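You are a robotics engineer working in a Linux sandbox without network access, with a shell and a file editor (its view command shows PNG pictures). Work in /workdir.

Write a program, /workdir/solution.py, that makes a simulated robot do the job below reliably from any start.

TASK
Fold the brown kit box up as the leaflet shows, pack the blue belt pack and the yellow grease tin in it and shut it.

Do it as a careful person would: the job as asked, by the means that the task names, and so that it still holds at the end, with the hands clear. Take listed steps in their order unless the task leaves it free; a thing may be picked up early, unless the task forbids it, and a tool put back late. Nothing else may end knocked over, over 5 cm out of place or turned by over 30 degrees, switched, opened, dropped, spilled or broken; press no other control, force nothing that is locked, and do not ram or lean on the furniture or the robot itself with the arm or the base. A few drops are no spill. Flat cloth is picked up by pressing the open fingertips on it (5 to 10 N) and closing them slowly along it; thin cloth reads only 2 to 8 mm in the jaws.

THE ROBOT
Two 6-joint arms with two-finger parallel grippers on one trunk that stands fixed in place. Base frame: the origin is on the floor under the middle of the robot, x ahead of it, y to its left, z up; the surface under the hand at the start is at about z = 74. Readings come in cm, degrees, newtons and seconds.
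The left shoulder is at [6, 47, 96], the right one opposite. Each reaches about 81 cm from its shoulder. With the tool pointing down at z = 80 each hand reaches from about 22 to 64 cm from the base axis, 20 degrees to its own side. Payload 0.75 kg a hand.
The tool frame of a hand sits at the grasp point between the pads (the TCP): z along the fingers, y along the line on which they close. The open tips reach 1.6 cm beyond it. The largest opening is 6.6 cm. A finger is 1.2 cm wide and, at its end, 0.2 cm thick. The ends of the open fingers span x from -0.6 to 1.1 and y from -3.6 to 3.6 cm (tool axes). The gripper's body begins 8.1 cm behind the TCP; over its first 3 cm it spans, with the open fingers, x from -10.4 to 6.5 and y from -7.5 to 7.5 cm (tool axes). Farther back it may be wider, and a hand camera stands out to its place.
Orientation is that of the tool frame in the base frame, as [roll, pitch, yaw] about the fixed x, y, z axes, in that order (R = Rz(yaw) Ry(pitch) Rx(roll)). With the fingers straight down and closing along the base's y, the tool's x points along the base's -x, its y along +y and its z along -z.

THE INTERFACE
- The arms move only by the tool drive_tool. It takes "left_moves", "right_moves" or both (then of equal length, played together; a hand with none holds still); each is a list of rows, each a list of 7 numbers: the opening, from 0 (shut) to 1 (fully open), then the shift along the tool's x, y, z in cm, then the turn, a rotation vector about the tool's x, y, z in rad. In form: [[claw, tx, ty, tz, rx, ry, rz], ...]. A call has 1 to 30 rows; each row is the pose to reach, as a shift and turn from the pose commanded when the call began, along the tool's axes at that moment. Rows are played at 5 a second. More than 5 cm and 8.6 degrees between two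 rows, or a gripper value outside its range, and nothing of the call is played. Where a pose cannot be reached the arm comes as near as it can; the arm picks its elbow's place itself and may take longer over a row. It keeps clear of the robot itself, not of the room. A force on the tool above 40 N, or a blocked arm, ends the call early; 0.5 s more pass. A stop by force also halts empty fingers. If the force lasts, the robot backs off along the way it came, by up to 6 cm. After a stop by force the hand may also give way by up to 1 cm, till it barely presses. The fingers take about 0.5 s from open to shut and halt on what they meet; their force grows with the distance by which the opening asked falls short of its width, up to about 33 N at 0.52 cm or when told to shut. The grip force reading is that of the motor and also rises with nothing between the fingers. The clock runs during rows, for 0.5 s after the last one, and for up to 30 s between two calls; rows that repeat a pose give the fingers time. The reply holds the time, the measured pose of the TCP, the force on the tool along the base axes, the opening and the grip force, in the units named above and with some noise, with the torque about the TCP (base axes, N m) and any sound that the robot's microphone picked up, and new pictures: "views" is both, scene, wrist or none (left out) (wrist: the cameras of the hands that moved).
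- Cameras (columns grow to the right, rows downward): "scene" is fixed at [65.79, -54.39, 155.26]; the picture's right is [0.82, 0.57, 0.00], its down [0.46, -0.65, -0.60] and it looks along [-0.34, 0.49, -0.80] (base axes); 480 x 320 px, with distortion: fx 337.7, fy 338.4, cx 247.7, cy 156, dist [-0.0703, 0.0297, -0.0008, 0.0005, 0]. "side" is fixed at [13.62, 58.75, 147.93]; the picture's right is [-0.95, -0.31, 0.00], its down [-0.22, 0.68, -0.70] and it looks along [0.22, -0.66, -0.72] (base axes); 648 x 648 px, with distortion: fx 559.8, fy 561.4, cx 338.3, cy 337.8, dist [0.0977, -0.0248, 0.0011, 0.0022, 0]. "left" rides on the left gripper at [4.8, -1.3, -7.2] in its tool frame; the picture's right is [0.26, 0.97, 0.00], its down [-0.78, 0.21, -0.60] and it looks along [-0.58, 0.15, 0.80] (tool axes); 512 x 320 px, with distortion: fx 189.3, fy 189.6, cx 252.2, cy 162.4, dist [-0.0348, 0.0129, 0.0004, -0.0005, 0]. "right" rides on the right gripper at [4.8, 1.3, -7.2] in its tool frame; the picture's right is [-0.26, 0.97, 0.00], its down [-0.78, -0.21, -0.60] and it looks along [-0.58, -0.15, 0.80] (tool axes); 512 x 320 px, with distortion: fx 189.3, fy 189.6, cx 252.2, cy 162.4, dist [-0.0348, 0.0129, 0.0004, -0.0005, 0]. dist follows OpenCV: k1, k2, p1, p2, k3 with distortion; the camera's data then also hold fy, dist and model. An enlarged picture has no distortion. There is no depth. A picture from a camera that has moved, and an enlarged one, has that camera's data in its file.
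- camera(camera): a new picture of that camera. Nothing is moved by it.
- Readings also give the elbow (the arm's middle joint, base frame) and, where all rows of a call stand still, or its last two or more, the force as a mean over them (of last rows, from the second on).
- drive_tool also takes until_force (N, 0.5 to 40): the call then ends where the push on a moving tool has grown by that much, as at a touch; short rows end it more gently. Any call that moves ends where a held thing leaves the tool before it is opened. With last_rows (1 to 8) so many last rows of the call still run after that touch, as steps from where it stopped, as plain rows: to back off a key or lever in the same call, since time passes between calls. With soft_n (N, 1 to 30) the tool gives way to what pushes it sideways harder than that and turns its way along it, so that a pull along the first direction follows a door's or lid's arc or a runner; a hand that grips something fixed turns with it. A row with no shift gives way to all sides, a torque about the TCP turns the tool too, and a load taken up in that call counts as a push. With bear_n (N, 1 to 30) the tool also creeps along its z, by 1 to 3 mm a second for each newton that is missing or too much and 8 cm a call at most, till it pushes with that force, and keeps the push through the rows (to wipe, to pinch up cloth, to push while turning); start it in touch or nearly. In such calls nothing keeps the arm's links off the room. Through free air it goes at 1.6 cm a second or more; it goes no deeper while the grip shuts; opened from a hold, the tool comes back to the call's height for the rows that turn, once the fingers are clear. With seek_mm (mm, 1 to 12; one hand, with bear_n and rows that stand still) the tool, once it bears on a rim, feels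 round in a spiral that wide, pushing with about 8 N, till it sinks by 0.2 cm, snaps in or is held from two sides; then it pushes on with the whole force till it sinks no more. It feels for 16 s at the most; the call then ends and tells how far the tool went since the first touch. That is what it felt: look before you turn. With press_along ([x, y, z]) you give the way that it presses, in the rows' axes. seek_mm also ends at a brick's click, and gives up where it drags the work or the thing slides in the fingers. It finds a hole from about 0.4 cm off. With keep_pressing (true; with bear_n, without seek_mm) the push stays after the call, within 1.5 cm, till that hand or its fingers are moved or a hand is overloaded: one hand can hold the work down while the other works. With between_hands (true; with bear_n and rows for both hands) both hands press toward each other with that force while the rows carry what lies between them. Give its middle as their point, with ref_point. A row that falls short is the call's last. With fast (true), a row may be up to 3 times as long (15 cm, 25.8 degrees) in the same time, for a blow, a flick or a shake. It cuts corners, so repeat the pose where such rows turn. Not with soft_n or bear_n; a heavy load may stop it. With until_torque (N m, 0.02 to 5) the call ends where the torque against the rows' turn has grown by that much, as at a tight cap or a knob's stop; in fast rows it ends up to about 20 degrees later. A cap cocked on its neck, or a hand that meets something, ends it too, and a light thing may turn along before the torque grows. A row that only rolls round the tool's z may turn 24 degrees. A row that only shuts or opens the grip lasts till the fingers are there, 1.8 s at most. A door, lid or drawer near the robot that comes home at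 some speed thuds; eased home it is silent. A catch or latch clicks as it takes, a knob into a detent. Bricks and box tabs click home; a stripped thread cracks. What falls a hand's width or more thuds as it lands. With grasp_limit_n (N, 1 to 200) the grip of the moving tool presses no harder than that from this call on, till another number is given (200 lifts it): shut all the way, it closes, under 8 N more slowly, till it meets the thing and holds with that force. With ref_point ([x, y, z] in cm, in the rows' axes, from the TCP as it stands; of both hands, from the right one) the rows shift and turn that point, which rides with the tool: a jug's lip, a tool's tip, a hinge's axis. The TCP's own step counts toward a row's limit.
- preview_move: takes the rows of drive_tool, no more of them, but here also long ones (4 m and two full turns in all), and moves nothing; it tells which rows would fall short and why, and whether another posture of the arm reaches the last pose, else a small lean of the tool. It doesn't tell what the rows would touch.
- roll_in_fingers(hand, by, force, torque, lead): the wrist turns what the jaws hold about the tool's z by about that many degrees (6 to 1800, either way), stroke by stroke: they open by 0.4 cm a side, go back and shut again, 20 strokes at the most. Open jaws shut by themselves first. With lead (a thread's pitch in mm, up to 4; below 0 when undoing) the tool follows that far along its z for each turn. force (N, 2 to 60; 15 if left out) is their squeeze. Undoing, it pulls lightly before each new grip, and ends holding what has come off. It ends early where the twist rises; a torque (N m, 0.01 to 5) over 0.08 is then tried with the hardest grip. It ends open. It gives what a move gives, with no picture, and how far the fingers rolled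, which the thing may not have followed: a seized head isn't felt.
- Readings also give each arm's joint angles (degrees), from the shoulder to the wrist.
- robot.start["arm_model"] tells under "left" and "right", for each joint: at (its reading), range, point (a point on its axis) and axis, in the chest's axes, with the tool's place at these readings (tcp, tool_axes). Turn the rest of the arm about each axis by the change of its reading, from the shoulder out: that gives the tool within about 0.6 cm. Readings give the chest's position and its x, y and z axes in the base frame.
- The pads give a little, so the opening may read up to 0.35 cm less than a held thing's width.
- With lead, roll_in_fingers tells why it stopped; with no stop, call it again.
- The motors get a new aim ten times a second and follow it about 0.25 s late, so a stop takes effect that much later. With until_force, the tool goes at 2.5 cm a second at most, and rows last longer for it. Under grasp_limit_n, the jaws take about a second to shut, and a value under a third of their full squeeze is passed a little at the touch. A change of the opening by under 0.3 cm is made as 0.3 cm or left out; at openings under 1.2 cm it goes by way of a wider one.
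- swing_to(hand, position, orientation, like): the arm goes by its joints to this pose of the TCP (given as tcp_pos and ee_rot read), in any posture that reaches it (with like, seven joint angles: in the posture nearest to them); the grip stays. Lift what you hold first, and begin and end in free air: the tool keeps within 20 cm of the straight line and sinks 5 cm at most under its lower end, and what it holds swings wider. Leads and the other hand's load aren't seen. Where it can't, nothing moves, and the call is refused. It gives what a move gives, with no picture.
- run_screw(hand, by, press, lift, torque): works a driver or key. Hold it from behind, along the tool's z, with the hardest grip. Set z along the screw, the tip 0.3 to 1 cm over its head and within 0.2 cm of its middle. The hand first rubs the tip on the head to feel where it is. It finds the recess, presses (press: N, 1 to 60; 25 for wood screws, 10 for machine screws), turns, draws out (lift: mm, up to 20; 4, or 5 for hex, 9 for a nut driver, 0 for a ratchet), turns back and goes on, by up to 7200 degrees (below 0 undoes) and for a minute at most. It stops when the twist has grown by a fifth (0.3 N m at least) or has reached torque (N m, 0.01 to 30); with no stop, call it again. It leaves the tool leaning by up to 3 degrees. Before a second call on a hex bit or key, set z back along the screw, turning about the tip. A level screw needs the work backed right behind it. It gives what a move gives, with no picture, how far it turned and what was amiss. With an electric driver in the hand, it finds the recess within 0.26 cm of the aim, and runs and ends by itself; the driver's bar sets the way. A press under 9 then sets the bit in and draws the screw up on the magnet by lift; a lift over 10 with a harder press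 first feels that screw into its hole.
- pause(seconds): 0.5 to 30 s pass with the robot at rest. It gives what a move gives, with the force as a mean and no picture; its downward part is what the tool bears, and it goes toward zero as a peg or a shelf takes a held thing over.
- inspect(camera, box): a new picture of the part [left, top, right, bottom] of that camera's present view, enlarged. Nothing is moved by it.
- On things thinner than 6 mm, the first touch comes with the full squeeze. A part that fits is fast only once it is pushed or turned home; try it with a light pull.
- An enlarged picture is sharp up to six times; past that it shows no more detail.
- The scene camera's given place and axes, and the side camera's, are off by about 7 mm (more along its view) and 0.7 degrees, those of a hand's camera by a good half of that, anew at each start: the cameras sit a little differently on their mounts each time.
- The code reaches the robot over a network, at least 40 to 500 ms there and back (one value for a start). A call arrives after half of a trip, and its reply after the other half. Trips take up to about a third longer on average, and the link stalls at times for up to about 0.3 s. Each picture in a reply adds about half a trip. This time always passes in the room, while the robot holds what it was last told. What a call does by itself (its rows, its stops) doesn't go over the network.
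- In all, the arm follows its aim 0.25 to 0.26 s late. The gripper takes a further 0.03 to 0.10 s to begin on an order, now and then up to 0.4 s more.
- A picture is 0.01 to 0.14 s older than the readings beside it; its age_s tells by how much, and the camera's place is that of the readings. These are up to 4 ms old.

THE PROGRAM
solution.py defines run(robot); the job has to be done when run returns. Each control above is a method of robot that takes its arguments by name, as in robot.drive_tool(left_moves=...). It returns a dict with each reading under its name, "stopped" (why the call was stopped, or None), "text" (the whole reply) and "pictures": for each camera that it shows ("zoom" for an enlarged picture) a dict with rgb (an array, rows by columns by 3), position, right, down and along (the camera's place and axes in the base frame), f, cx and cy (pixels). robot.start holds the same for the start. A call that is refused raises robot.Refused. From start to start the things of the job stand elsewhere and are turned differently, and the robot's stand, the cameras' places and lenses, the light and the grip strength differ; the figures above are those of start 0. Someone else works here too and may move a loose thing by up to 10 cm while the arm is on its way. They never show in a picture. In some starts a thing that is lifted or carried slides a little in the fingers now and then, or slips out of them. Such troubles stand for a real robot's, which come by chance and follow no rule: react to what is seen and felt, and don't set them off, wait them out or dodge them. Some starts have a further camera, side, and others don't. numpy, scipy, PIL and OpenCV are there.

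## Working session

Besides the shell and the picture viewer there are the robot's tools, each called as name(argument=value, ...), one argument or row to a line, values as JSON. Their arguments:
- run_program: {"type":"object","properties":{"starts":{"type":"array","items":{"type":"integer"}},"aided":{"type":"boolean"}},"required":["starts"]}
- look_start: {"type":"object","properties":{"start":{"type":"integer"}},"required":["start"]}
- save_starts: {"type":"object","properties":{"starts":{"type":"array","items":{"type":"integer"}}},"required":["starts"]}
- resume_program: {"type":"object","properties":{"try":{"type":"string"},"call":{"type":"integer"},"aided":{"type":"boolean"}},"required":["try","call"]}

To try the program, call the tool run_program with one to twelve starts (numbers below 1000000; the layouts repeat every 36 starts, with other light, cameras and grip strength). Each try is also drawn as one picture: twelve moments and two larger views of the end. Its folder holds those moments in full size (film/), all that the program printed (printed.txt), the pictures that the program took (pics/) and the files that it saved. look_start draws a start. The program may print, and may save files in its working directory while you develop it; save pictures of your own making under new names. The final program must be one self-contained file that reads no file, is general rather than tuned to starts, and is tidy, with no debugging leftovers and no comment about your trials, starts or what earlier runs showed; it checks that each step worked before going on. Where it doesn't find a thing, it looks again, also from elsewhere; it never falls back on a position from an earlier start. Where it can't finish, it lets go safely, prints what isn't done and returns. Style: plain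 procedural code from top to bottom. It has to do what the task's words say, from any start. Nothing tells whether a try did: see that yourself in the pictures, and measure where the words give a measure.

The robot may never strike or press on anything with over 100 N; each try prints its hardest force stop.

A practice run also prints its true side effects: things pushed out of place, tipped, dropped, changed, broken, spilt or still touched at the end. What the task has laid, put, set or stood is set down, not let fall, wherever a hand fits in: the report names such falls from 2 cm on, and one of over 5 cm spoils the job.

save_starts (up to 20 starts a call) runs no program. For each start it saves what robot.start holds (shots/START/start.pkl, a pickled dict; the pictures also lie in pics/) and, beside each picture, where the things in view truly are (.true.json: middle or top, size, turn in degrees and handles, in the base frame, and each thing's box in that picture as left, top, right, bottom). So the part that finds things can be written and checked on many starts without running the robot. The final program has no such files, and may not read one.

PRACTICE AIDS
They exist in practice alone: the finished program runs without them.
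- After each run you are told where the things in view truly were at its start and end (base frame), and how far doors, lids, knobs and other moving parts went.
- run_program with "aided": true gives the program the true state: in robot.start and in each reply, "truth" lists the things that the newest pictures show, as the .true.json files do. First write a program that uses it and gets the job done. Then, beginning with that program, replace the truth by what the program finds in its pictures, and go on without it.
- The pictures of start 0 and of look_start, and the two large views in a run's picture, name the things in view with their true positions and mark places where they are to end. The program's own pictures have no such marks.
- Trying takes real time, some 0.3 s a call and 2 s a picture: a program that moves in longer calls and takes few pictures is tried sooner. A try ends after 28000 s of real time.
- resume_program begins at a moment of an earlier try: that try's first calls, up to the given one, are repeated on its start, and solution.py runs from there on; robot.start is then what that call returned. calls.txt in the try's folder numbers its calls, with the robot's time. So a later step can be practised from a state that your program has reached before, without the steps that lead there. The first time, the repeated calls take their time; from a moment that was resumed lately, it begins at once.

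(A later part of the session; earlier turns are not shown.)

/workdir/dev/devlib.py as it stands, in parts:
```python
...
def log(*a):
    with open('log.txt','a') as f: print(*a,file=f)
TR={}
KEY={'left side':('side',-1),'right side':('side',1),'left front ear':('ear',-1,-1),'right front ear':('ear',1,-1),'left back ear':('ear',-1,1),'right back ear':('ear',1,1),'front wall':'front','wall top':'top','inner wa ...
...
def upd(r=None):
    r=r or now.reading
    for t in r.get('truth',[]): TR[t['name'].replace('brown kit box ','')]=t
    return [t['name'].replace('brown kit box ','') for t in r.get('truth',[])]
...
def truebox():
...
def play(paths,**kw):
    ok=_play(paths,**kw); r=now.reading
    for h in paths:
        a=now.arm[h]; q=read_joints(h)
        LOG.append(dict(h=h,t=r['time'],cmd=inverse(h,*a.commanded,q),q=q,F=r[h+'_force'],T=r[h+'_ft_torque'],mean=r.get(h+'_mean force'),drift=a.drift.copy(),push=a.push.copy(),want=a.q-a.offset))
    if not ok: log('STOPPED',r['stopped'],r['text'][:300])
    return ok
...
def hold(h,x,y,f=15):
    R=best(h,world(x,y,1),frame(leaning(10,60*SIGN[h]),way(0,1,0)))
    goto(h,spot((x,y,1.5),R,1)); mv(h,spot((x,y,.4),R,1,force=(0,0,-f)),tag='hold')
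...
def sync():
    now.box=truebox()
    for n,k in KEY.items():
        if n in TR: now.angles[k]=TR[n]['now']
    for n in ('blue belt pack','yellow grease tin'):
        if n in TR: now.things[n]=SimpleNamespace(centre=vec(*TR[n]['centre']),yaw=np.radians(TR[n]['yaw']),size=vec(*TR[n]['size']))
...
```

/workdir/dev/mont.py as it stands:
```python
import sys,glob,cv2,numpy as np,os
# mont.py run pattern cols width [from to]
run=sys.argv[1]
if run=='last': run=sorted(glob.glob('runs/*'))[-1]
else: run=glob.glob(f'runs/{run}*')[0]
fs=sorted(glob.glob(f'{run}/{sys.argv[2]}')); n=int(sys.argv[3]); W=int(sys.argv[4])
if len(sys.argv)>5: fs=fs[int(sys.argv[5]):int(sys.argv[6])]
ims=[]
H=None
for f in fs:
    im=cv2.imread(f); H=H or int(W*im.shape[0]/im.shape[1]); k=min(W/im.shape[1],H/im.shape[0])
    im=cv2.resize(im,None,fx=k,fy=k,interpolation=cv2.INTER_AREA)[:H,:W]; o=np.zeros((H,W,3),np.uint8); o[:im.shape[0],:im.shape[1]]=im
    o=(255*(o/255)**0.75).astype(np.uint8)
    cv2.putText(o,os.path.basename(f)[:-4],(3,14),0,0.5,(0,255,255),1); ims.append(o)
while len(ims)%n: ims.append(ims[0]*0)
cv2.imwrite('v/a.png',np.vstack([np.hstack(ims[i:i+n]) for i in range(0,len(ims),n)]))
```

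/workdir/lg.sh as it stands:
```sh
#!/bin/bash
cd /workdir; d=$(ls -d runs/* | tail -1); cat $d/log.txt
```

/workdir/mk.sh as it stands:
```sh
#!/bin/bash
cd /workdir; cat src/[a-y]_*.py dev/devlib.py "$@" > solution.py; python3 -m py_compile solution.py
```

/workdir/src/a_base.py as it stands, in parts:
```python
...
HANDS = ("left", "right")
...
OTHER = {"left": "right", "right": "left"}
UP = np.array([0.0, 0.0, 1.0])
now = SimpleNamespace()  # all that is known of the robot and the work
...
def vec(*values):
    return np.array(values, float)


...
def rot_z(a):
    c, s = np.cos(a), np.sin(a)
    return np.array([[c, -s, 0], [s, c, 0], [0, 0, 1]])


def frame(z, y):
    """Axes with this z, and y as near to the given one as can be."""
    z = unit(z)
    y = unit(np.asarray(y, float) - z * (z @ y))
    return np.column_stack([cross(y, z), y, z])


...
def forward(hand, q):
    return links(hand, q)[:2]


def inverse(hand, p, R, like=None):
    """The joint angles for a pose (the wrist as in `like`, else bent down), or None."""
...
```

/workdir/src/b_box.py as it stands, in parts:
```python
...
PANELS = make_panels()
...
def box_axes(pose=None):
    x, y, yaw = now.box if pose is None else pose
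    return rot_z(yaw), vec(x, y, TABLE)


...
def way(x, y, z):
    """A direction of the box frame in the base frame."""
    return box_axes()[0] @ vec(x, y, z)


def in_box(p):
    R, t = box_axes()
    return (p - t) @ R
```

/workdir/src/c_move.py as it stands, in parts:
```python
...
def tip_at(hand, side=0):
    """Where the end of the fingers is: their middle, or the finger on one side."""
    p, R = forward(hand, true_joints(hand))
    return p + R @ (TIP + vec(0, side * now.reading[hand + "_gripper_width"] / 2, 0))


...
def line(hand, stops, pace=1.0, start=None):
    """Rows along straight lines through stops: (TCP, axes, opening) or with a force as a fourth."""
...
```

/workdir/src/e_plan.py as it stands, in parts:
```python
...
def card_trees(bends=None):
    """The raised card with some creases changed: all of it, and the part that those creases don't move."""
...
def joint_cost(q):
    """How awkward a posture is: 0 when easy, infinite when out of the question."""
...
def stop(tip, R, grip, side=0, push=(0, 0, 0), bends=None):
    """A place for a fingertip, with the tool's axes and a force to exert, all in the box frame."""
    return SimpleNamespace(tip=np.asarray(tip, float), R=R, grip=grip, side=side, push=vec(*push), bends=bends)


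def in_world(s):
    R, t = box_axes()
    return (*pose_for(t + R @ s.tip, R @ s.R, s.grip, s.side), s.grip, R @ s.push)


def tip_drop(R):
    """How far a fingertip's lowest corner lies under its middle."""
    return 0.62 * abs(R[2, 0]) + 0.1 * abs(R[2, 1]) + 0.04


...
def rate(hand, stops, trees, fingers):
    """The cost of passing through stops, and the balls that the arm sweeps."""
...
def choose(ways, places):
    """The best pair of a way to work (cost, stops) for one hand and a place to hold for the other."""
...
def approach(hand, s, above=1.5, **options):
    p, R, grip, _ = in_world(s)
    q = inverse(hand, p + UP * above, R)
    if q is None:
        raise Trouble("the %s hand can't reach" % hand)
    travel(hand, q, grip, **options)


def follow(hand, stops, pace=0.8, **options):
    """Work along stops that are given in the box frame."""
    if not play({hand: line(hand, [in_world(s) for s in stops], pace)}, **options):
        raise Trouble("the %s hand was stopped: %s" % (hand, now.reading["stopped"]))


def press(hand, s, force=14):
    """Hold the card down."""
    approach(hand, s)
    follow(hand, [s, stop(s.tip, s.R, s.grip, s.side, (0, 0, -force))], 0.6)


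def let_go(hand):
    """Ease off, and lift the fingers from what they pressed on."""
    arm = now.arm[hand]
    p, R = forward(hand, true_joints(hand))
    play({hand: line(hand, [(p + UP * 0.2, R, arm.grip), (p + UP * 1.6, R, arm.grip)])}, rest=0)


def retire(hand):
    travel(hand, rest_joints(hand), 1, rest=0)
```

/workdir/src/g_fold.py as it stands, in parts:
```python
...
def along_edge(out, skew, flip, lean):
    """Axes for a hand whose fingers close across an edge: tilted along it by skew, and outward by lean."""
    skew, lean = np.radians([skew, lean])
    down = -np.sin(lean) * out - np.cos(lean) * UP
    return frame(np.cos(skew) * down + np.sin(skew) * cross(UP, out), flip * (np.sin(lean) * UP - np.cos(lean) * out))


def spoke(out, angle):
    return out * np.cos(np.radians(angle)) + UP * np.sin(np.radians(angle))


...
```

run_program(
  starts=[25],
  aided=true,
)

```text
start 25: the program ran to its end; ended at 85 s after 53 calls; force stops 0; side effects: kit box is still touched; picture: runs/015_start25/film.png
truly, at the start (base frame, cm): brown kit box middle [39.1, 0.1, 74.1], turned 5.0 degrees; blue belt pack middle [40.2, -23.3, 75.0], turned -13.0 degrees; brown kit box inside top [39.1, 0.2, 74.3], turned 5.0 degrees; yellow grease tin middle [42.7, -32.7, 75.0], turned 32.0 degrees; brown kit box back wall middle [38.2, 10.3, 74.1], turned to -0.0 degrees (shut 90.0, open 0.0); brown kit box left side middle [27.4, -1.0, 74.1], turned to 0.0 degrees (shut 90.0, open 0.0); brown kit box left back ear middle [26.4, 9.2, 74.1], turned to 0.0 degrees (shut 90.0, open 0.0); brown kit box front wall middle [40.1, -10.2, 74.1], turned to -0.0 degrees (shut 90.0, open 0.0); brown kit box lid middle [37.3, 20.1, 74.1], turned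 to 0.0 degrees (shut 90.0, open 0.0); brown kit box right side middle [50.9, 1.2, 74.1], turned to 0.0 degrees (shut 90.0, open 0.0); brown kit box right back ear middle [49.9, 11.4, 74.1], turned to 0.0 degrees (shut 90.0, open 0.0); brown kit box left front ear middle [28.3, -11.2, 74.1], turned to -0.0 degrees (shut 90.0, open 0.0); brown kit box left lid wing middle [26.5, 19.4, 74.1], turned to 0.0 degrees (shut 90.0, open 0.0); brown kit box wall top middle [40.4, -13.2, 74.1], turned to -0.0 degrees (shut 90.0, open 0.0); brown kit box inner wall middle [40.6, -16.1, 74.1], turned to -0.0 degrees (shut 90.0, open 0.0); brown kit box right lid wing middle [47.9, 21.4, 74.1], turned to 0.0 degrees (shut 90.0, open 0.0)
truly, at the end (base frame, cm): brown kit box middle [39.7, 0.1, 74.1], turned 7.0 degrees; blue belt pack middle [40.2, -23.3, 75.0], turned -13.0 degrees; brown kit box inside top [39.6, 0.2, 74.3], turned 7.0 degrees; yellow grease tin middle [42.7, -32.7, 75.0], turned 32.0 degrees; brown kit box back wall middle [38.4, 10.3, 74.1], turned to 0.1 degrees (shut 90.0, open 0.0); brown kit box right side middle [51.4, 1.5, 74.2], turned to 0.1 degrees (shut 90.0, open 0.0); brown kit box right back ear middle [50.1, 11.7, 74.2], turned to 0.1 degrees (shut 90.0, open 0.0); brown kit box left front ear middle [29.2, -11.5, 74.2], turned to 0.2 degrees (shut 90.0, open 0.0); brown kit box left side middle [27.9, -1.4, 74.2], turned to 0.8 degrees (shut 90.0, open 0.0); brown kit box front wall middle [40.9, -10.2, 74.2], turned to 0.2 degrees (shut 90.0, open 0.0); brown kit box right front ear middle [52.6, -8.7, 74.2], turned to -0.0 degrees (shut 90.0, open 0.0); brown kit box wall top middle [41.3, -13.1, 74.2], turned to -0.0 degrees (shut 90.0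, open 0.0); brown kit box lid middle [37.2, 20.1, 74.2], turned to -0.1 degrees (shut 90.0, open 0.0); brown kit box left back ear middle [26.7, 8.8, 74.2], turned to 0.0 degrees (shut 90.0, open 0.0); brown kit box right lid wing middle [47.8, 21.7, 74.2], turned to 0.0 degrees (shut 90.0, open 0.0); brown kit box inner wall middle [41.6, -16.1, 74.2], turned to -0.0 degrees (shut 90.0, open 0.0)
truly, parts that move: brown kit box back wall turns from 90 (shut) to 0 (open) degrees: -0 at the start, -0 to 0.1 on the way, 0.1 at the end; brown kit box left side turns from 90 (shut) to 0 (open) degrees: 0 at the start, 0 to 6.7 on the way, 0.8 at the end; brown kit box left back ear turns from 90 (shut) to 0 (open) degrees: 0 at the start, 0 to 0.1 on the way, 0 at the end; brown kit box front wall turns from 90 (shut) to 0 (open) degrees: -0 at the start, -0 to 0.3 on the way, 0.2 at the end; brown kit box lid turns from 90 (shut) to 0 (open) degrees: 0 at the start, -0.1 to 0 on the way, -0.1 at the end; brown kit box right side turns from 90 (shut) to 0 (open) degrees: 0 at the start, 0 to 0.1 on the way, 0.1 at the end; brown kit box right back ear turns from 90 (shut) to 0 (open) degrees: 0 at the start, 0 to 0.1 on the way, 0.1 at the end; brown kit box left front ear turns from 90 (shut) to 0 (open) degrees: -0 at the start, -0 to 0.2 on the way, 0.2 at the end
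```

```bash
cd /workdir; ./lg.sh; python3 dev/mont.py last 'pics/*zoom.png' 3 500
```

```text
[39.1   0.1   0.09]
sk=0 lean=4 N=8 dn=2 q=[ 63.  38.  93.  -5.  46. 151.] down [ 0.01  0.06 -0.12] in [ 0.44 -0.3  -0.08]
      d=[-0.04  0.02  0.25] ang=2.7 slip=-0.01
      d=[0.01 0.09 0.52] ang=5.7 slip=-0.02
      d=[1.31 0.01 1.66] ang=0.2 slip=1.64 moved [0.1 0.  0. ]
sk=0 lean=14 N=8 dn=2 q=[ 67.  36.  99. -19.  40. 165.] down [-0.17 -0.08 -0.12] in [ 0.48 -0.36 -0.11]
      d=[-0.03  0.01  0.28] ang=3.2 slip=-0.01
      d=[0.01 0.04 0.62] ang=6.7 slip=-0.00
      d=[0.59 0.14 1.43] ang=0.0 slip=1.43 moved [0.1  0.   0.01]
sk=0 lean=14 N=14 dn=2 q=[ 67.  36.  99. -19.  40. 165.] down [-0.16 -0.21 -0.12] in [ 0.44 -0.28 -0.07]
      d=[ 0.16 -0.09  0.2 ] ang=1.9 slip=0.02
      d=[ 2.05 -0.46  1.25] ang=0.8 slip=1.18
      d=[ 2.49 -0.66  1.69] ang=0.8 slip=1.62 moved [0.3  0.1  0.02]
sk=0 lean=14 N=8 dn=0 q=[ 66.  36.  99. -19.  40. 163.] down [-0.07 -0.1  -0.11] in [ 0.42 -0.18  0.06]
      d=[ 0.98 -0.19  0.66] ang=0.8 slip=0.59
      d=[ 1.18 -0.18  1.05] ang=0.8 slip=0.97
      d=[ 1.25 -0.24  1.5 ] ang=0.8 slip=1.42 moved [0.1 0.  0. ]
sk=0 lean=25 N=8 dn=2 q=[  71.   34.  104.  -39.   37. -175.] down [0.89 1.52 2.04] in [ 1.58 -0.25  1.42]
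      d=[ 0.4  -0.09  1.77] ang=0.8 slip=1.69
      d=[ 0.44 -0.15  2.14] ang=0.8 slip=2.07
      d=[ 0.45 -0.3   2.65] ang=0.8 slip=2.58 moved [ 0.  0. -0.]
[15, 14, 1, 8, 2] the right arm was held up on its way
[-15, 14, 1, 8, 2] the right arm was held up on its way
[15, 4, 1, 8, 0] the right arm was held up on its way
[0, 8, 1, 14, 0] the right arm was held up on its way
```

View /workdir/v/a.png

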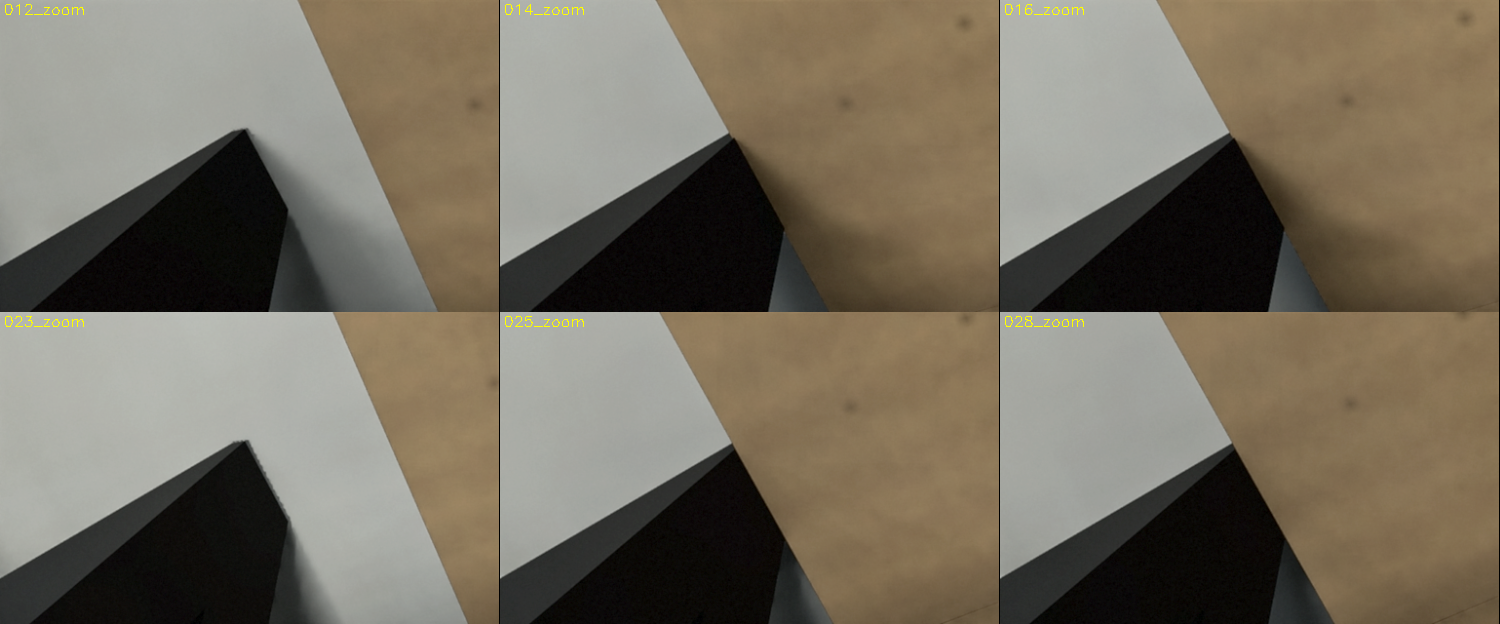

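```bash
cd /workdir; cat > dev/e13.py <<'E'
def trial(h,name,shift,skew,lean,N,down=2,L=5.35,steps=(2,4,6,8,10,12,14,16,18)):
    sync(); P=PANELS[name]; out=P.out; tn=[n for n in KEY if KEY[n]==name][0]
    c=[]
    for flip in (1,-1):
        R=along_edge(out,skew,flip,lean); low=P.pivot*(1,1,0)+shift*P.axis+UP*tip_drop(R)
        s0=stop(low+out*(L+.8),R,1,-flip,-down*UP)
        c.append((rate(h,[s0],[[card_trees()]],1)[0],flip,R,low,s0))
    cost,flip,R,low,s0=min(c,key=lambda t:t[0]); s=-flip
    if not np.isfinite(cost): log('skip',skew,lean); return
    approach(h,s0); follow(h,[s0],.5); t0=in_box(tip_at(h,s))
    follow(h,[stop(low+out*L,R,1,s,-N*out-down*UP)],.5); t1=in_box(tip_at(h,s))
    o=f'sk={skew} lean={lean} N={N} dn={down} q={np.degrees(now.arm[h].q).round()} down {t0-s0.tip} in {t1-low-out*L}\n     '
    for a in steps:
        follow(h,[stop(low+L*spoke(out,a),R,1,s,-N*spoke(out,a)+a/8*spoke(out,a+90))],.5,rest=0); t2=in_box(tip_at(h,s)); upd(); g=TR[tn]['now']
        slip=t2[2]-t1[2]-L*np.sin(np.radians(g)); F=vec(*now.reading[h+'_force'])@box_axes()[0]
        o+=f' | {g:.1f} s={slip*10:.1f},{(t2-t1)@P.axis*10:.1f} F={F[0]:.0f},{F[1]:.0f},{F[2]:.0f}'
        if slip>.5 or g>13: break
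    log(o,'moved',truebox()-now.box)
    follow(h,[stop(low+(L+.5)*spoke(out,12),R,1,s),stop(low+out*(L+.8)+UP*1.5,R,1,s)],rest=0)
def exp():
    for k in HANDS: retire(k)
    R=frame(vec(-.1,-.52,-.85),vec(0.26,.8,-.5)); 
    if not np.isfinite(joint_cost(inverse('left',*in_world(stop((4,4,.4),R,0))[:2]))) or R[0,0]>0: R=R@rot_z(np.pi)
    press('left',stop((4,1,.3+tip_drop(R)),R,0),20)
    n=('side',-1); k=PANELS[n].axis[1]
    for a in [(0,4,8),(0,4,5),(0,14,8),(0,14,12),(0,25,8),(0,25,12),(12,4,8),(12,14,8),(-12,4,8),(-12,14,8),(-12,14,12),(-12,14,5),(50,4,8),(50,14,8),(-50,4,8),(-50,14,8)]:
        try: trial('right',n,-5*k,*a)
        except Trouble as e: log(a,e)
E
./mk.sh dev/e13.py
```

```text
(no output)
```

run_program(
  starts=[25],
  aided=true,
)

```text
start 25: the program ran to its end; ended at 132 s after 115 calls; force stops 0; side effects: kit box is still touched; picture: runs/016_start25/film.png
truly, at the start (base frame, cm): brown kit box middle [39.1, 0.1, 74.1], turned 5.0 degrees; blue belt pack middle [40.2, -23.3, 75.0], turned -13.0 degrees; brown kit box inside top [39.1, 0.2, 74.3], turned 5.0 degrees; yellow grease tin middle [42.7, -32.7, 75.0], turned 32.0 degrees; brown kit box back wall middle [38.2, 10.3, 74.1], turned to -0.0 degrees (shut 90.0, open 0.0); brown kit box left side middle [27.4, -1.0, 74.1], turned to 0.0 degrees (shut 90.0, open 0.0); brown kit box left back ear middle [26.4, 9.2, 74.1], turned to 0.0 degrees (shut 90.0, open 0.0); brown kit box front wall middle [40.1, -10.2, 74.1], turned to -0.0 degrees (shut 90.0, open 0.0); brown kit box lid middle [37.3, 20.1, 74.1], turned to 0.0 degrees (shut 90.0, open 0.0); brown kit box right side middle [50.9, 1.2, 74.1], turned to 0.0 degrees (shut 90.0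, open 0.0); brown kit box right back ear middle [49.9, 11.4, 74.1], turned to 0.0 degrees (shut 90.0, open 0.0); brown kit box left front ear middle [28.3, -11.2, 74.1], turned to -0.0 degrees (shut 90.0, open 0.0); brown kit box left lid wing middle [26.5, 19.4, 74.1], turned to 0.0 degrees (shut 90.0, open 0.0); brown kit box wall top middle [40.4, -13.2, 74.1], turned to -0.0 degrees (shut 90.0, open 0.0); brown kit box inner wall middle [40.6, -16.1, 74.1], turned to -0.0 degrees (shut 90.0, open 0.0); brown kit box right lid wing middle [47.9, 21.4, 74.1], turned to 0.0 degrees (shut 90.0, open 0.0)
truly, at the end (base frame, cm): brown kit box middle [39.9, 0.1, 74.1], turned 8.0 degrees; blue belt pack middle [40.2, -23.3, 75.0], turned -13.0 degrees; brown kit box inside top [39.8, 0.2, 74.3], turned 8.0 degrees; yellow grease tin middle [42.7, -32.7, 75.0], turned 32.0 degrees; brown kit box left front ear middle [29.5, -11.6, 74.2], turned to 0.2 degrees (shut 90.0, open 0.0); brown kit box left side middle [28.1, -1.5, 74.2], turned to 0.5 degrees (shut 90.0, open 0.0); brown kit box right side middle [51.6, 1.6, 74.2], turned to 0.1 degrees (shut 90.0, open 0.0); brown kit box back wall middle [38.5, 10.3, 74.1], turned to 0.1 degrees (shut 90.0, open 0.0); brown kit box right back ear middle [50.2, 11.8, 74.2], turned to 0.1 degrees (shut 90.0, open 0.0); brown kit box front wall middle [41.2, -10.2, 74.2], turned to 0.3 degrees (shut 90.0, open 0.0); brown kit box right front ear middle [52.9, -8.5, 74.2], turned to 0.0 degrees (shut 90.0, open 0.0); brown kit box wall top middle [41.6, -13.1, 74.2], turned to -0.0 degrees (shut 90.0, open 0.0); brown kit box inner wall middle [42.0, -16.0, 74.2], turned to -0.0 degrees (shut 90.0, open 0.0); brown kit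 box left back ear middle [26.8, 8.7, 74.2], turned to 0.1 degrees (shut 90.0, open 0.0); brown kit box lid middle [37.2, 20.0, 74.2], turned to -0.1 degrees (shut 90.0, open 0.0); brown kit box right lid wing middle [47.8, 21.8, 74.2], turned to 0.0 degrees (shut 90.0, open 0.0)
truly, parts that move: brown kit box back wall turns from 90 (shut) to 0 (open) degrees: -0 at the start, -0 to 0.1 on the way, 0.1 at the end; brown kit box left side turns from 90 (shut) to 0 (open) degrees: 0 at the start, 0 to 14.4 on the way, 0.5 at the end; brown kit box left back ear turns from 90 (shut) to 0 (open) degrees: 0 at the start, 0 to 0.1 on the way, 0.1 at the end; brown kit box front wall turns from 90 (shut) to 0 (open) degrees: -0 at the start, -0 to 0.3 on the way, 0.3 at the end; brown kit box lid turns from 90 (shut) to 0 (open) degrees: 0 at the start, -0.1 to 0 on the way, -0.1 at the end; brown kit box right side turns from 90 (shut) to 0 (open) degrees: 0 at the start, 0 to 0.1 on the way, 0.1 at the end; brown kit box right back ear turns from 90 (shut) to 0 (open) degrees: 0 at the start, 0 to 0.1 on the way, 0.1 at the end; brown kit box left front ear turns from 90 (shut) to 0 (open) degrees: -0 at the start, -0 to 0.2 on the way, 0.2 at the end
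```

```bash
cd /workdir; ./lg.sh
```

```text
[39.1   0.1   0.09]
sk=0 lean=4 N=8 dn=2 q=[ 63.  39.  92.  -5.  47. -29.] down [ 0.15  0.23 -0.1 ] in [ 0.31 -0.13 -0.06]
      | 1.1 s=-0.4,0.2 F=-6,-2,-5 | 3.0 s=-0.2,0.0 F=-6,-1,-6 | 4.8 s=-0.2,0.1 F=-6,1,-6 | 6.4 s=-0.3,0.1 F=-5,-0,-5 | 7.9 s=-0.2,0.0 F=-5,-0,-6 | 9.0 s=-0.3,0.3 F=-6,0,-6 | 0.0 s=16.4,-1.8 F=1,1,-3 moved [0. 0. 0.]
sk=0 lean=4 N=5 dn=2 q=[ 63.  39.  92.  -5.  47. -29.] down [-0.05 -0.11 -0.14] in [ 0.33 -0.16 -0.08]
      | 0.4 s=-0.2,0.1 F=-2,2,-4 | 2.0 s=-0.2,0.5 F=-2,2,-6 | 4.2 s=-0.4,0.5 F=-3,1,-5 | 6.4 s=-0.2,0.6 F=-3,2,-6 | 7.8 s=-0.0,0.6 F=-3,2,-6 | 0.1 s=14.9,-0.6 F=-0,0,-4 moved [0. 0. 0.]
sk=0 lean=14 N=8 dn=2 q=[ 67.  36.  98. -19.  41. -15.] down [-0.05 -0.14 -0.12] in [ 0.44 -0.28 -0.08]
      | 1.0 s=0.2,0.3 F=-6,-1,-4 | 3.4 s=0.1,0.7 F=-4,-0,-5 | 0.9 s=9.5,-1.3 F=1,1,-3 moved [0.1 0.  0. ]
sk=0 lean=14 N=12 dn=2 q=[ 67.  36.  98. -19.  41. -15.] down [-0.04 -0.16 -0.1 ] in [ 0.42 -0.21 -0.09]
      | 1.8 s=-0.5,-0.0 F=-9,-2,-5 | 3.6 s=-0.6,0.3 F=-8,1,-6 | 5.6 s=-0.6,0.7 F=-6,1,-6 | 7.7 s=-0.6,0.7 F=-6,1,-6 | 8.6 s=-0.6,0.8 F=-7,1,-7 | 11.0 s=-0.8,0.8 F=-7,3,-6 | 12.6 s=-0.5,0.8 F=-7,2,-6 | 14.4 s=-0.4,0.7 F=-6,2,-7 moved [0.2 0.1 0. ]
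skip 0 25
skip 0 25
sk=12 lean=4 N=8 dn=2 q=[ 65.  46.  80. -11.  63. -25.] down [ 0.07  0.08 -0.15] in [ 0.35 -0.17 -0.09]
      | 2.2 s=-0.3,0.1 F=-5,1,-5 | 3.5 s=-0.4,0.2 F=-5,0,-6 | 4.5 s=-0.3,-0.1 F=-5,1,-6 | 6.6 s=-0.5,0.2 F=-4,2,-5 | 7.8 s=-0.3,0.1 F=-6,0,-6 | 9.4 s=0.0,0.2 F=-4,-1,-6 | 0.0 s=17.3,-2.4 F=3,5,-4 moved [0. 0. 0.]
sk=12 lean=14 N=8 dn=2 q=[ 69.  43.  86. -21.  58. -13.] down [-0.11 -0.06 -0.12] in [ 0.42 -0.25 -0.02]
      | 1.3 s=-0.1,0.4 F=-5,0,-4 | 1.0 s=4.9,-1.9 F=0,-0,-4 | 1.0 s=7.4,-1.7 F=0,1,-4 moved [ 0.1  -0.1   0.01]
sk=-12 lean=4 N=8 dn=2 q=[ 59.  35. 102.   8.  32. -45.] down [-0.1  -0.18 -0.1 ] in [ 0.33 -0.14 -0.07]
      | 1.7 s=-0.8,0.3 F=-5,1,-5 | 2.3 s=-0.7,0.1 F=-5,0,-5 | 4.2 s=-0.9,0.5 F=-4,0,-6 | 6.2 s=-0.9,0.4 F=-4,1,-6 | 8.3 s=-0.7,0.5 F=-5,1,-7 | 11.0 s=-0.8,0.5 F=-5,1,-7 | 12.3 s=-0.8,0.7 F=-5,-0,-7 | 14.4 s=-0.8,0.5 F=-6,0,-7 moved [0.  0.1 0. ]
sk=-12 lean=14 N=8 dn=2 q=[ 63.  32. 108. -12.  23. -25.] down [-0.09 -0.16 -0.12] in [ 0.42 -0.1  -0.09]
      | 1.5 s=0.0,-0.1 F=-4,1,-6 | 3.5 s=0.0,-0.2 F=-5,1,-6 | 5.6 s=-0.0,0.1 F=-5,1,-6 | 7.8 s=-0.2,0.2 F=-5,1,-6 | 0.0 s=13.2,-0.4 F=-1,1,-3 moved [0.1 0.  0. ]
sk=-12 lean=14 N=12 dn=2 q=[ 63.  32. 107. -12.  23. -26.] down [-0.19 -0.09 -0.11] in [ 0.4  -0.16 -0.07]
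      | 0.8 s=-0.2,0.2 F=-9,-2,-6 | 2.8 s=-0.1,0.2 F=-8,-1,-6 | 3.6 s=-0.3,0.5 F=-9,-2,-6 | 6.7 s=-0.3,0.3 F=-8,0,-6 | 7.6 s=-0.2,0.4 F=-8,1,-7 | 9.5 s=-0.2,0.5 F=-7,0,-7 | 11.9 s=-0.3,0.2 F=-8,2,-7 | 13.8 s=-0.2,0.2 F=-7,1,-7 moved [0.1  0.   0.01]
sk=-12 lean=14 N=5 dn=2 q=[ 62.  32. 108. -11.  23. -27.] down [-0.18 -0.14 -0.11] in [ 0.33 -0.11 -0.08]
      | 0.3 s=-0.2,0.3 F=-4,0,-5 | 2.8 s=-0.2,0.1 F=-3,1,-6 | 4.1 s=-0.2,0.0 F=-3,1,-6 | 6.2 s=-0.4,0.3 F=-3,1,-6 | 0.9 s=7.9,0.8 F=0,1,-4 moved [0. 0. 0.]
skip 50 4
skip 50 14
sk=-50 lean=4 N=8 dn=2 q=[  45.   37.  120.  110.   38. -157.] down [ 0.13 -0.09  0.05] in [0.36 0.03 0.04]
      | 2.0 s=-0.1,-0.0 F=-2,2,-6 | 3.5 s=-0.2,0.0 F=-2,3,-7 | 5.5 s=0.8,-0.7 F=1,4,-8 | 4.9 s=2.6,-1.9 F=-3,2,-5 | 0.5 s=10.6,-7.4 F=0,0,-4 moved [0.1 0.  0. ]
skip -50 14
```

```bash
cd /workdir; cat > dev/e14.py <<'E'
def prise_ways(name,shift,skew,lean,L):
    P=PANELS[name]; out=P.out
    for flip in (1,-1):
        R=along_edge(out,skew,flip,lean); low=P.pivot*(1,1,0)+shift*P.axis+UP*tip_drop(R)
        yield 0,[stop(low+out*(L+.8),R,1,-flip,-2*UP,{name:0}),stop(low+out*(L-3)+UP*1.5,R,1,-flip,bends={name:0})]
def trial(h,hold,name,s0,L,N,pace,counter=.5,top=16):
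    sync(); P=PANELS[name]; out=P.out; tn=[n for n in KEY if KEY[n]==name][0]; R,s=s0.R,s0.side; g=OTHER[h]
    low=s0.tip-out*(L+.8)
    approach(h,s0); follow(h,[s0],.5); t0=in_box(tip_at(h,s))
    follow(h,[stop(low+out*L,R,1,s,-6*out-2*UP)],.5); t1=in_box(tip_at(h,s))
    a=now.arm[g]; hp=forward(g,a.q)
    d=t1-low-out*L; low=low+d
    st=[stop(low+out*L,R,1,s,-N*out-1*UP)]
    play({h:line(h,[in_world(x) for x in st],.5),g:line(g,[(*hp,0,way(*(counter*N*out-18*UP)))])},rest=0); t1=in_box(tip_at(h,s)); F1=vec(*now.reading[h+'_force'])@box_axes()[0]; Fg=np.linalg.norm(now.reading[g+'_force'])
    follow(h,[stop(low+L*spoke(out,top),R,1,s,-N*spoke(out,top*.7)+2.5*spoke(out,top+90))],pace,rest=0); t2=in_box(tip_at(h,s)); upd(); an=TR[tn]['now']
    log(f'   N={N} pace={pace} c={counter} d={d} F={F1.round()} Fg={Fg:.0f} ang={an:.1f} slip={t2[2]-t1[2]-L*np.sin(np.radians(an)):.2f} r={np.hypot((t2-low)@out,(t2-low)[2])-L:.2f} moved',truebox()-now.box)
    play({h:line(h,[in_world(x) for x in [stop(low+(L+.5)*spoke(out,14),R,1,s),stop(low+out*(L+.8)+UP*1.5,R,1,s)]],.5),g:line(g,[(*hp,0,-18*UP)])},rest=0)
def series(name,shift,L,places,att):
  for skew,lean in att:
    sync(); plan=choose(list(prise_ways(name,shift,skew,lean,L)),places)
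    if not np.isfinite(plan.cost): log('skip',name,skew,lean); continue
    h=plan.hand; log(name,h,'sk',skew,'lean',lean,'hold',plan.hold.tip,plan.hold.R[:,2])
    try:
        for k in HANDS: retire(k)
        press(OTHER[h],plan.hold,18)
        for N,pace in ((10,.4),(14,.4),(14,.15)):
            trial(h,plan.hold,name,plan.stops[0],L,N,pace)
        let_go(OTHER[h])
    except Trouble as e: log(e)
def exp():
    series(('side',-1),0,5.35,[(x,0,abs(x)/20) for x in (2,4,6)],[(0,4),(0,0),(-15,2),(15,2),(0,14)])
    series(('side',1),0,5.35,[(x,0,abs(x)/20) for x in (-2,-4,-6)],[(40,2),(-40,2)])
    series('flap',0,4.45,[(0,y,0) for y in (14,16)],[(0,4),(20,4),(0,14)])
E
./mk.sh dev/e14.py
```

```text
(no output)
```

run_program(
  starts=[25],
  aided=true,
)

```text
start 25: the program ran to its end; ended at 406 s after 209 calls; force stops 0; side effects: none; picture: runs/017_start25/film.png
truly, at the start (base frame, cm): brown kit box middle [39.1, 0.1, 74.1], turned 5.0 degrees; blue belt pack middle [40.2, -23.3, 75.0], turned -13.0 degrees; brown kit box inside top [39.1, 0.2, 74.3], turned 5.0 degrees; yellow grease tin middle [42.7, -32.7, 75.0], turned 32.0 degrees; brown kit box back wall middle [38.2, 10.3, 74.1], turned to -0.0 degrees (shut 90.0, open 0.0); brown kit box left side middle [27.4, -1.0, 74.1], turned to 0.0 degrees (shut 90.0, open 0.0); brown kit box left back ear middle [26.4, 9.2, 74.1], turned to 0.0 degrees (shut 90.0, open 0.0); brown kit box front wall middle [40.1, -10.2, 74.1], turned to -0.0 degrees (shut 90.0, open 0.0); brown kit box lid middle [37.3, 20.1, 74.1], turned to 0.0 degrees (shut 90.0, open 0.0); brown kit box right side middle [50.9, 1.2, 74.1], turned to 0.0 degrees (shut 90.0, open 0.0); brown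 kit box right back ear middle [49.9, 11.4, 74.1], turned to 0.0 degrees (shut 90.0, open 0.0); brown kit box left front ear middle [28.3, -11.2, 74.1], turned to -0.0 degrees (shut 90.0, open 0.0); brown kit box left lid wing middle [26.5, 19.4, 74.1], turned to 0.0 degrees (shut 90.0, open 0.0); brown kit box wall top middle [40.4, -13.2, 74.1], turned to -0.0 degrees (shut 90.0, open 0.0); brown kit box inner wall middle [40.6, -16.1, 74.1], turned to -0.0 degrees (shut 90.0, open 0.0); brown kit box right lid wing middle [47.9, 21.4, 74.1], turned to 0.0 degrees (shut 90.0, open 0.0)
truly, at the end (base frame, cm): brown kit box middle [39.5, -0.3, 74.2], turned 6.0 degrees; blue belt pack middle [40.2, -23.4, 75.0], turned -13.0 degrees; brown kit box inside top [39.4, -0.1, 74.3], turned 6.0 degrees; yellow grease tin middle [42.7, -32.7, 75.0], turned 32.0 degrees; brown kit box lid flap middle [36.5, 29.0, 74.2], turned to 0.8 degrees (shut 90.0, open 0.0); brown kit box back wall middle [38.4, 10.0, 74.2], turned to -0.0 degrees (shut 90.0, open 0.0); brown kit box lid middle [37.4, 19.7, 74.1], turned to 0.0 degrees (shut 90.0, open 0.0); brown kit box left back ear middle [26.7, 8.7, 74.2], turned to 0.1 degrees (shut 90.0, open 0.0); brown kit box left lid wing middle [26.7, 19.0, 74.2], turned to 0.3 degrees (shut 90.0, open 0.0); brown kit box right back ear middle [50.2, 11.1, 74.2], turned to 0.1 degrees (shut 90.0, open 0.0); brown kit box right lid wing middle [48.1, 21.1, 74.2], turned to 0.3 degrees (shut 90.0, open 0.0); brown kit box left side middle [27.7, -1.5, 74.2], turned to 0.0 degrees (shut 90.0, open 0.0); brown kit box right side middle [51.2, 0.9, 74.2], turned to 0.0 degrees (shut 90.0, open 0.0); brown kit box front wall middle [40.5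, -10.6, 74.2], turned to 0.1 degrees (shut 90.0, open 0.0); brown kit box left front ear middle [28.7, -11.7, 74.2], turned to 0.0 degrees (shut 90.0, open 0.0); brown kit box wall top middle [40.8, -13.5, 74.2], turned to -0.1 degrees (shut 90.0, open 0.0)
truly, parts that move: brown kit box back wall turns from 90 (shut) to 0 (open) degrees: -0 at the start, -0.1 to 0.1 on the way, -0 at the end; brown kit box left side turns from 90 (shut) to 0 (open) degrees: 0 at the start, 0 to 13.9 on the way, 0 at the end; brown kit box left back ear turns from 90 (shut) to 0 (open) degrees: 0 at the start, 0 to 0.1 on the way, 0.1 at the end; brown kit box front wall turns from 90 (shut) to 0 (open) degrees: -0 at the start, -0 to 0.1 on the way, 0.1 at the end; brown kit box lid turns from 90 (shut) to 0 (open) degrees: 0 at the start, -0.1 to 3.6 on the way, 0 at the end; brown kit box right side turns from 90 (shut) to 0 (open) degrees: 0 at the start, 0 to 13.2 on the way, 0 at the end; brown kit box right back ear turns from 90 (shut) to 0 (open) degrees: 0 at the start, 0 to 0.1 on the way, 0.1 at the end; brown kit box left front ear turns from 90 (shut) to 0 (open) degrees: -0 at the start, -0 to 0.1 on the way, 0 at the end
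```

```bash
cd /workdir; ./lg.sh; python3 -c "import mujoco;print(mujoco.__version__)"
```

```text
[39.1   0.1   0.09]
('side', -1) right sk 0 lean 4 hold [4.   0.   0.48] [-0.14 -0.68 -0.72]
   N=10 pace=0.4 c=0.5 d=[ 0.37 -0.18 -0.04] F=[-11.  -5.   2.] Fg=19 ang=13.3 slip=-0.05 r=0.01 moved [ 0.1  0.  -0. ]
   N=14 pace=0.4 c=0.5 d=[ 0.3  -0.16 -0.07] F=[-13.  -3.   4.] Fg=20 ang=12.8 slip=-0.01 r=-0.01 moved [ 0.  0. -0.]
   N=14 pace=0.15 c=0.5 d=[ 0.37 -0.24  0.01] F=[-10.   3.   3.] Fg=18 ang=0.0 slip=2.00 r=-2.69 moved [0.1 0.  0. ]
('side', -1) right sk 0 lean 0 hold [6.   0.   0.48] [-0.12 -0.68 -0.72]
   N=10 pace=0.4 c=0.5 d=[0.35 0.13 0.14] F=[-3. -6.  2.] Fg=19 ang=0.0 slip=1.68 r=-2.28 moved [0. 0. 0.]
   N=14 pace=0.4 c=0.5 d=[0.33 0.1  0.11] F=[-4. -7.  1.] Fg=20 ang=0.0 slip=1.49 r=-2.89 moved [ 0.1  0.  -0. ]
   N=14 pace=0.15 c=0.5 d=[ 0.28 -0.02  0.12] F=[-3. -6.  1.] Fg=21 ang=0.0 slip=1.65 r=-2.87 moved [0. 0. 0.]
('side', -1) right sk -15 lean 2 hold [2.   0.   0.73] [-0.16 -0.68 -0.72]
   N=10 pace=0.4 c=0.5 d=[ 0.33 -0.1  -0.11] F=[-14.  -9.   4.] Fg=20 ang=13.6 slip=-0.04 r=0.01 moved [0.1 0.  0. ]
   N=14 pace=0.4 c=0.5 d=[ 0.28 -0.12 -0.11] F=[-17.  -8.   3.] Fg=20 ang=11.7 slip=-0.01 r=0.03 moved [ 0.  0. -0.]
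   N=14 pace=0.15 c=0.5 d=[ 0.33 -0.16 -0.13] F=[-16.  -9.   3.] Fg=21 ang=12.8 slip=-0.04 r=0.01 moved [0.1 0.  0. ]
('side', -1) left sk 15 lean 2 hold [2.   0.   0.48] [-0.03  0.69 -0.72]
   N=10 pace=0.4 c=0.5 d=[ 0.08 -0.31  0.21] F=[-12.  11.   5.] Fg=21 ang=12.0 slip=0.01 r=-0.05 moved [0. 0. 0.]
   N=14 pace=0.4 c=0.5 d=[ 0.1  -0.27  0.19] F=[-15.  11.   5.] Fg=20 ang=12.7 slip=-0.03 r=-0.09 moved [0.1 0.  0. ]
   N=14 pace=0.15 c=0.5 d=[ 0.08 -0.26  0.24] F=[-14.   8.   2.] Fg=19 ang=12.5 slip=-0.03 r=-0.04 moved [0. 0. 0.]
('side', -1) right sk 0 lean 14 hold [2.   0.   0.48] [-0.16 -0.68 -0.72]
   N=10 pace=0.4 c=0.5 d=[ 0.36 -0.32 -0.08] F=[-6.  2.  0.] Fg=21 ang=13.9 slip=-0.03 r=0.04 moved [0. 0. 0.]
   N=14 pace=0.4 c=0.5 d=[ 0.39 -0.25 -0.1 ] F=[-11.  -2.   6.] Fg=19 ang=12.1 slip=-0.03 r=0.02 moved [0.1 0.  0. ]
   N=14 pace=0.15 c=0.5 d=[ 0.31 -0.21 -0.07] F=[-11.  -2.   4.] Fg=20 ang=12.6 slip=-0.05 r=0.00 moved [ 0.  0. -0.]
skip ('side', 1) 40 2
('side', 1) left sk -40 lean 2 hold [-2.    0.    0.46] [ 0.3   0.17 -0.94]
   N=10 pace=0.4 c=0.5 d=[-0.15 -0.1   0.19] F=[13. -4. -4.] Fg=18 ang=13.2 slip=-0.05 r=-0.06 moved [-0.1  0.   0. ]
   N=14 pace=0.4 c=0.5 d=[-0.1  -0.08  0.13] F=[13. -2. -2.] Fg=20 ang=12.4 slip=-0.04 r=-0.10 moved [-0.1   0.1   0.01]
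   N=14 pace=0.15 c=0.5 d=[-0.11  0.03  0.15] F=[21. -8. -3.] Fg=20 ang=12.8 slip=-0.09 r=-0.13 moved [-0.1   0.1   0.01]
flap left sk 0 lean 4 hold [ 0.   14.    0.62] [ 0.57  0.4  -0.72]
   N=10 pace=0.4 c=0.5 d=[ 0.01  0.23 -0.04] F=[-0.  4.  5.] Fg=17 ang=3.6 slip=0.86 r=-0.01 moved [0. 0. 0.]
   N=14 pace=0.4 c=0.5 d=[-0.11  0.09 -0.01] F=[3. 9. 1.] Fg=20 ang=4.7 slip=0.87 r=0.11 moved [-0.1  0.  -0. ]
   N=14 pace=0.15 c=0.5 d=[-0.01  0.05 -0.03] F=[-4. 14.  5.] Fg=19 ang=4.4 slip=0.77 r=0.08 moved [ 0.  -0.1 -0. ]
flap left sk 20 lean 4 hold [ 0.   14.    0.62] [ 0.56  0.4  -0.72]
   N=10 pace=0.4 c=0.5 d=[-0.09  0.21 -0.08] F=[5. 5. 1.] Fg=21 ang=3.6 slip=1.00 r=0.11 moved [0. 0. 0.]
   N=14 pace=0.4 c=0.5 d=[-0.05  0.19 -0.07] F=[3. 7. 5.] Fg=18 ang=3.9 slip=0.89 r=0.10 moved [ 0.  0. -0.]
   N=14 pace=0.15 c=0.5 d=[ 0.01  0.19 -0.08] F=[-1. 10.  9.] Fg=19 ang=4.0 slip=0.90 r=0.10 moved [ 0.    0.   -0.01]
flap left sk 0 lean 14 hold [ 0.   14.    0.62] [ 0.56  0.41 -0.72]
   N=10 pace=0.4 c=0.5 d=[ 0.01  0.16 -0.02] F=[1. 7. 4.] Fg=18 ang=2.5 slip=1.09 r=0.12 moved [ 0.  0. -0.]
   N=14 pace=0.4 c=0.5 d=[ 0.02  0.13 -0.  ] F=[-2. 11.  2.] Fg=18 ang=2.6 slip=1.01 r=0.09 moved [0. 0. 0.]
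   N=14 pace=0.15 c=0.5 d=[ 0.07  0.08 -0.  ] F=[-7. 16.  8.] Fg=18 ang=4.0 slip=1.07 r=0.12 moved [ 0.  -0.1 -0. ]
3.10.0
```

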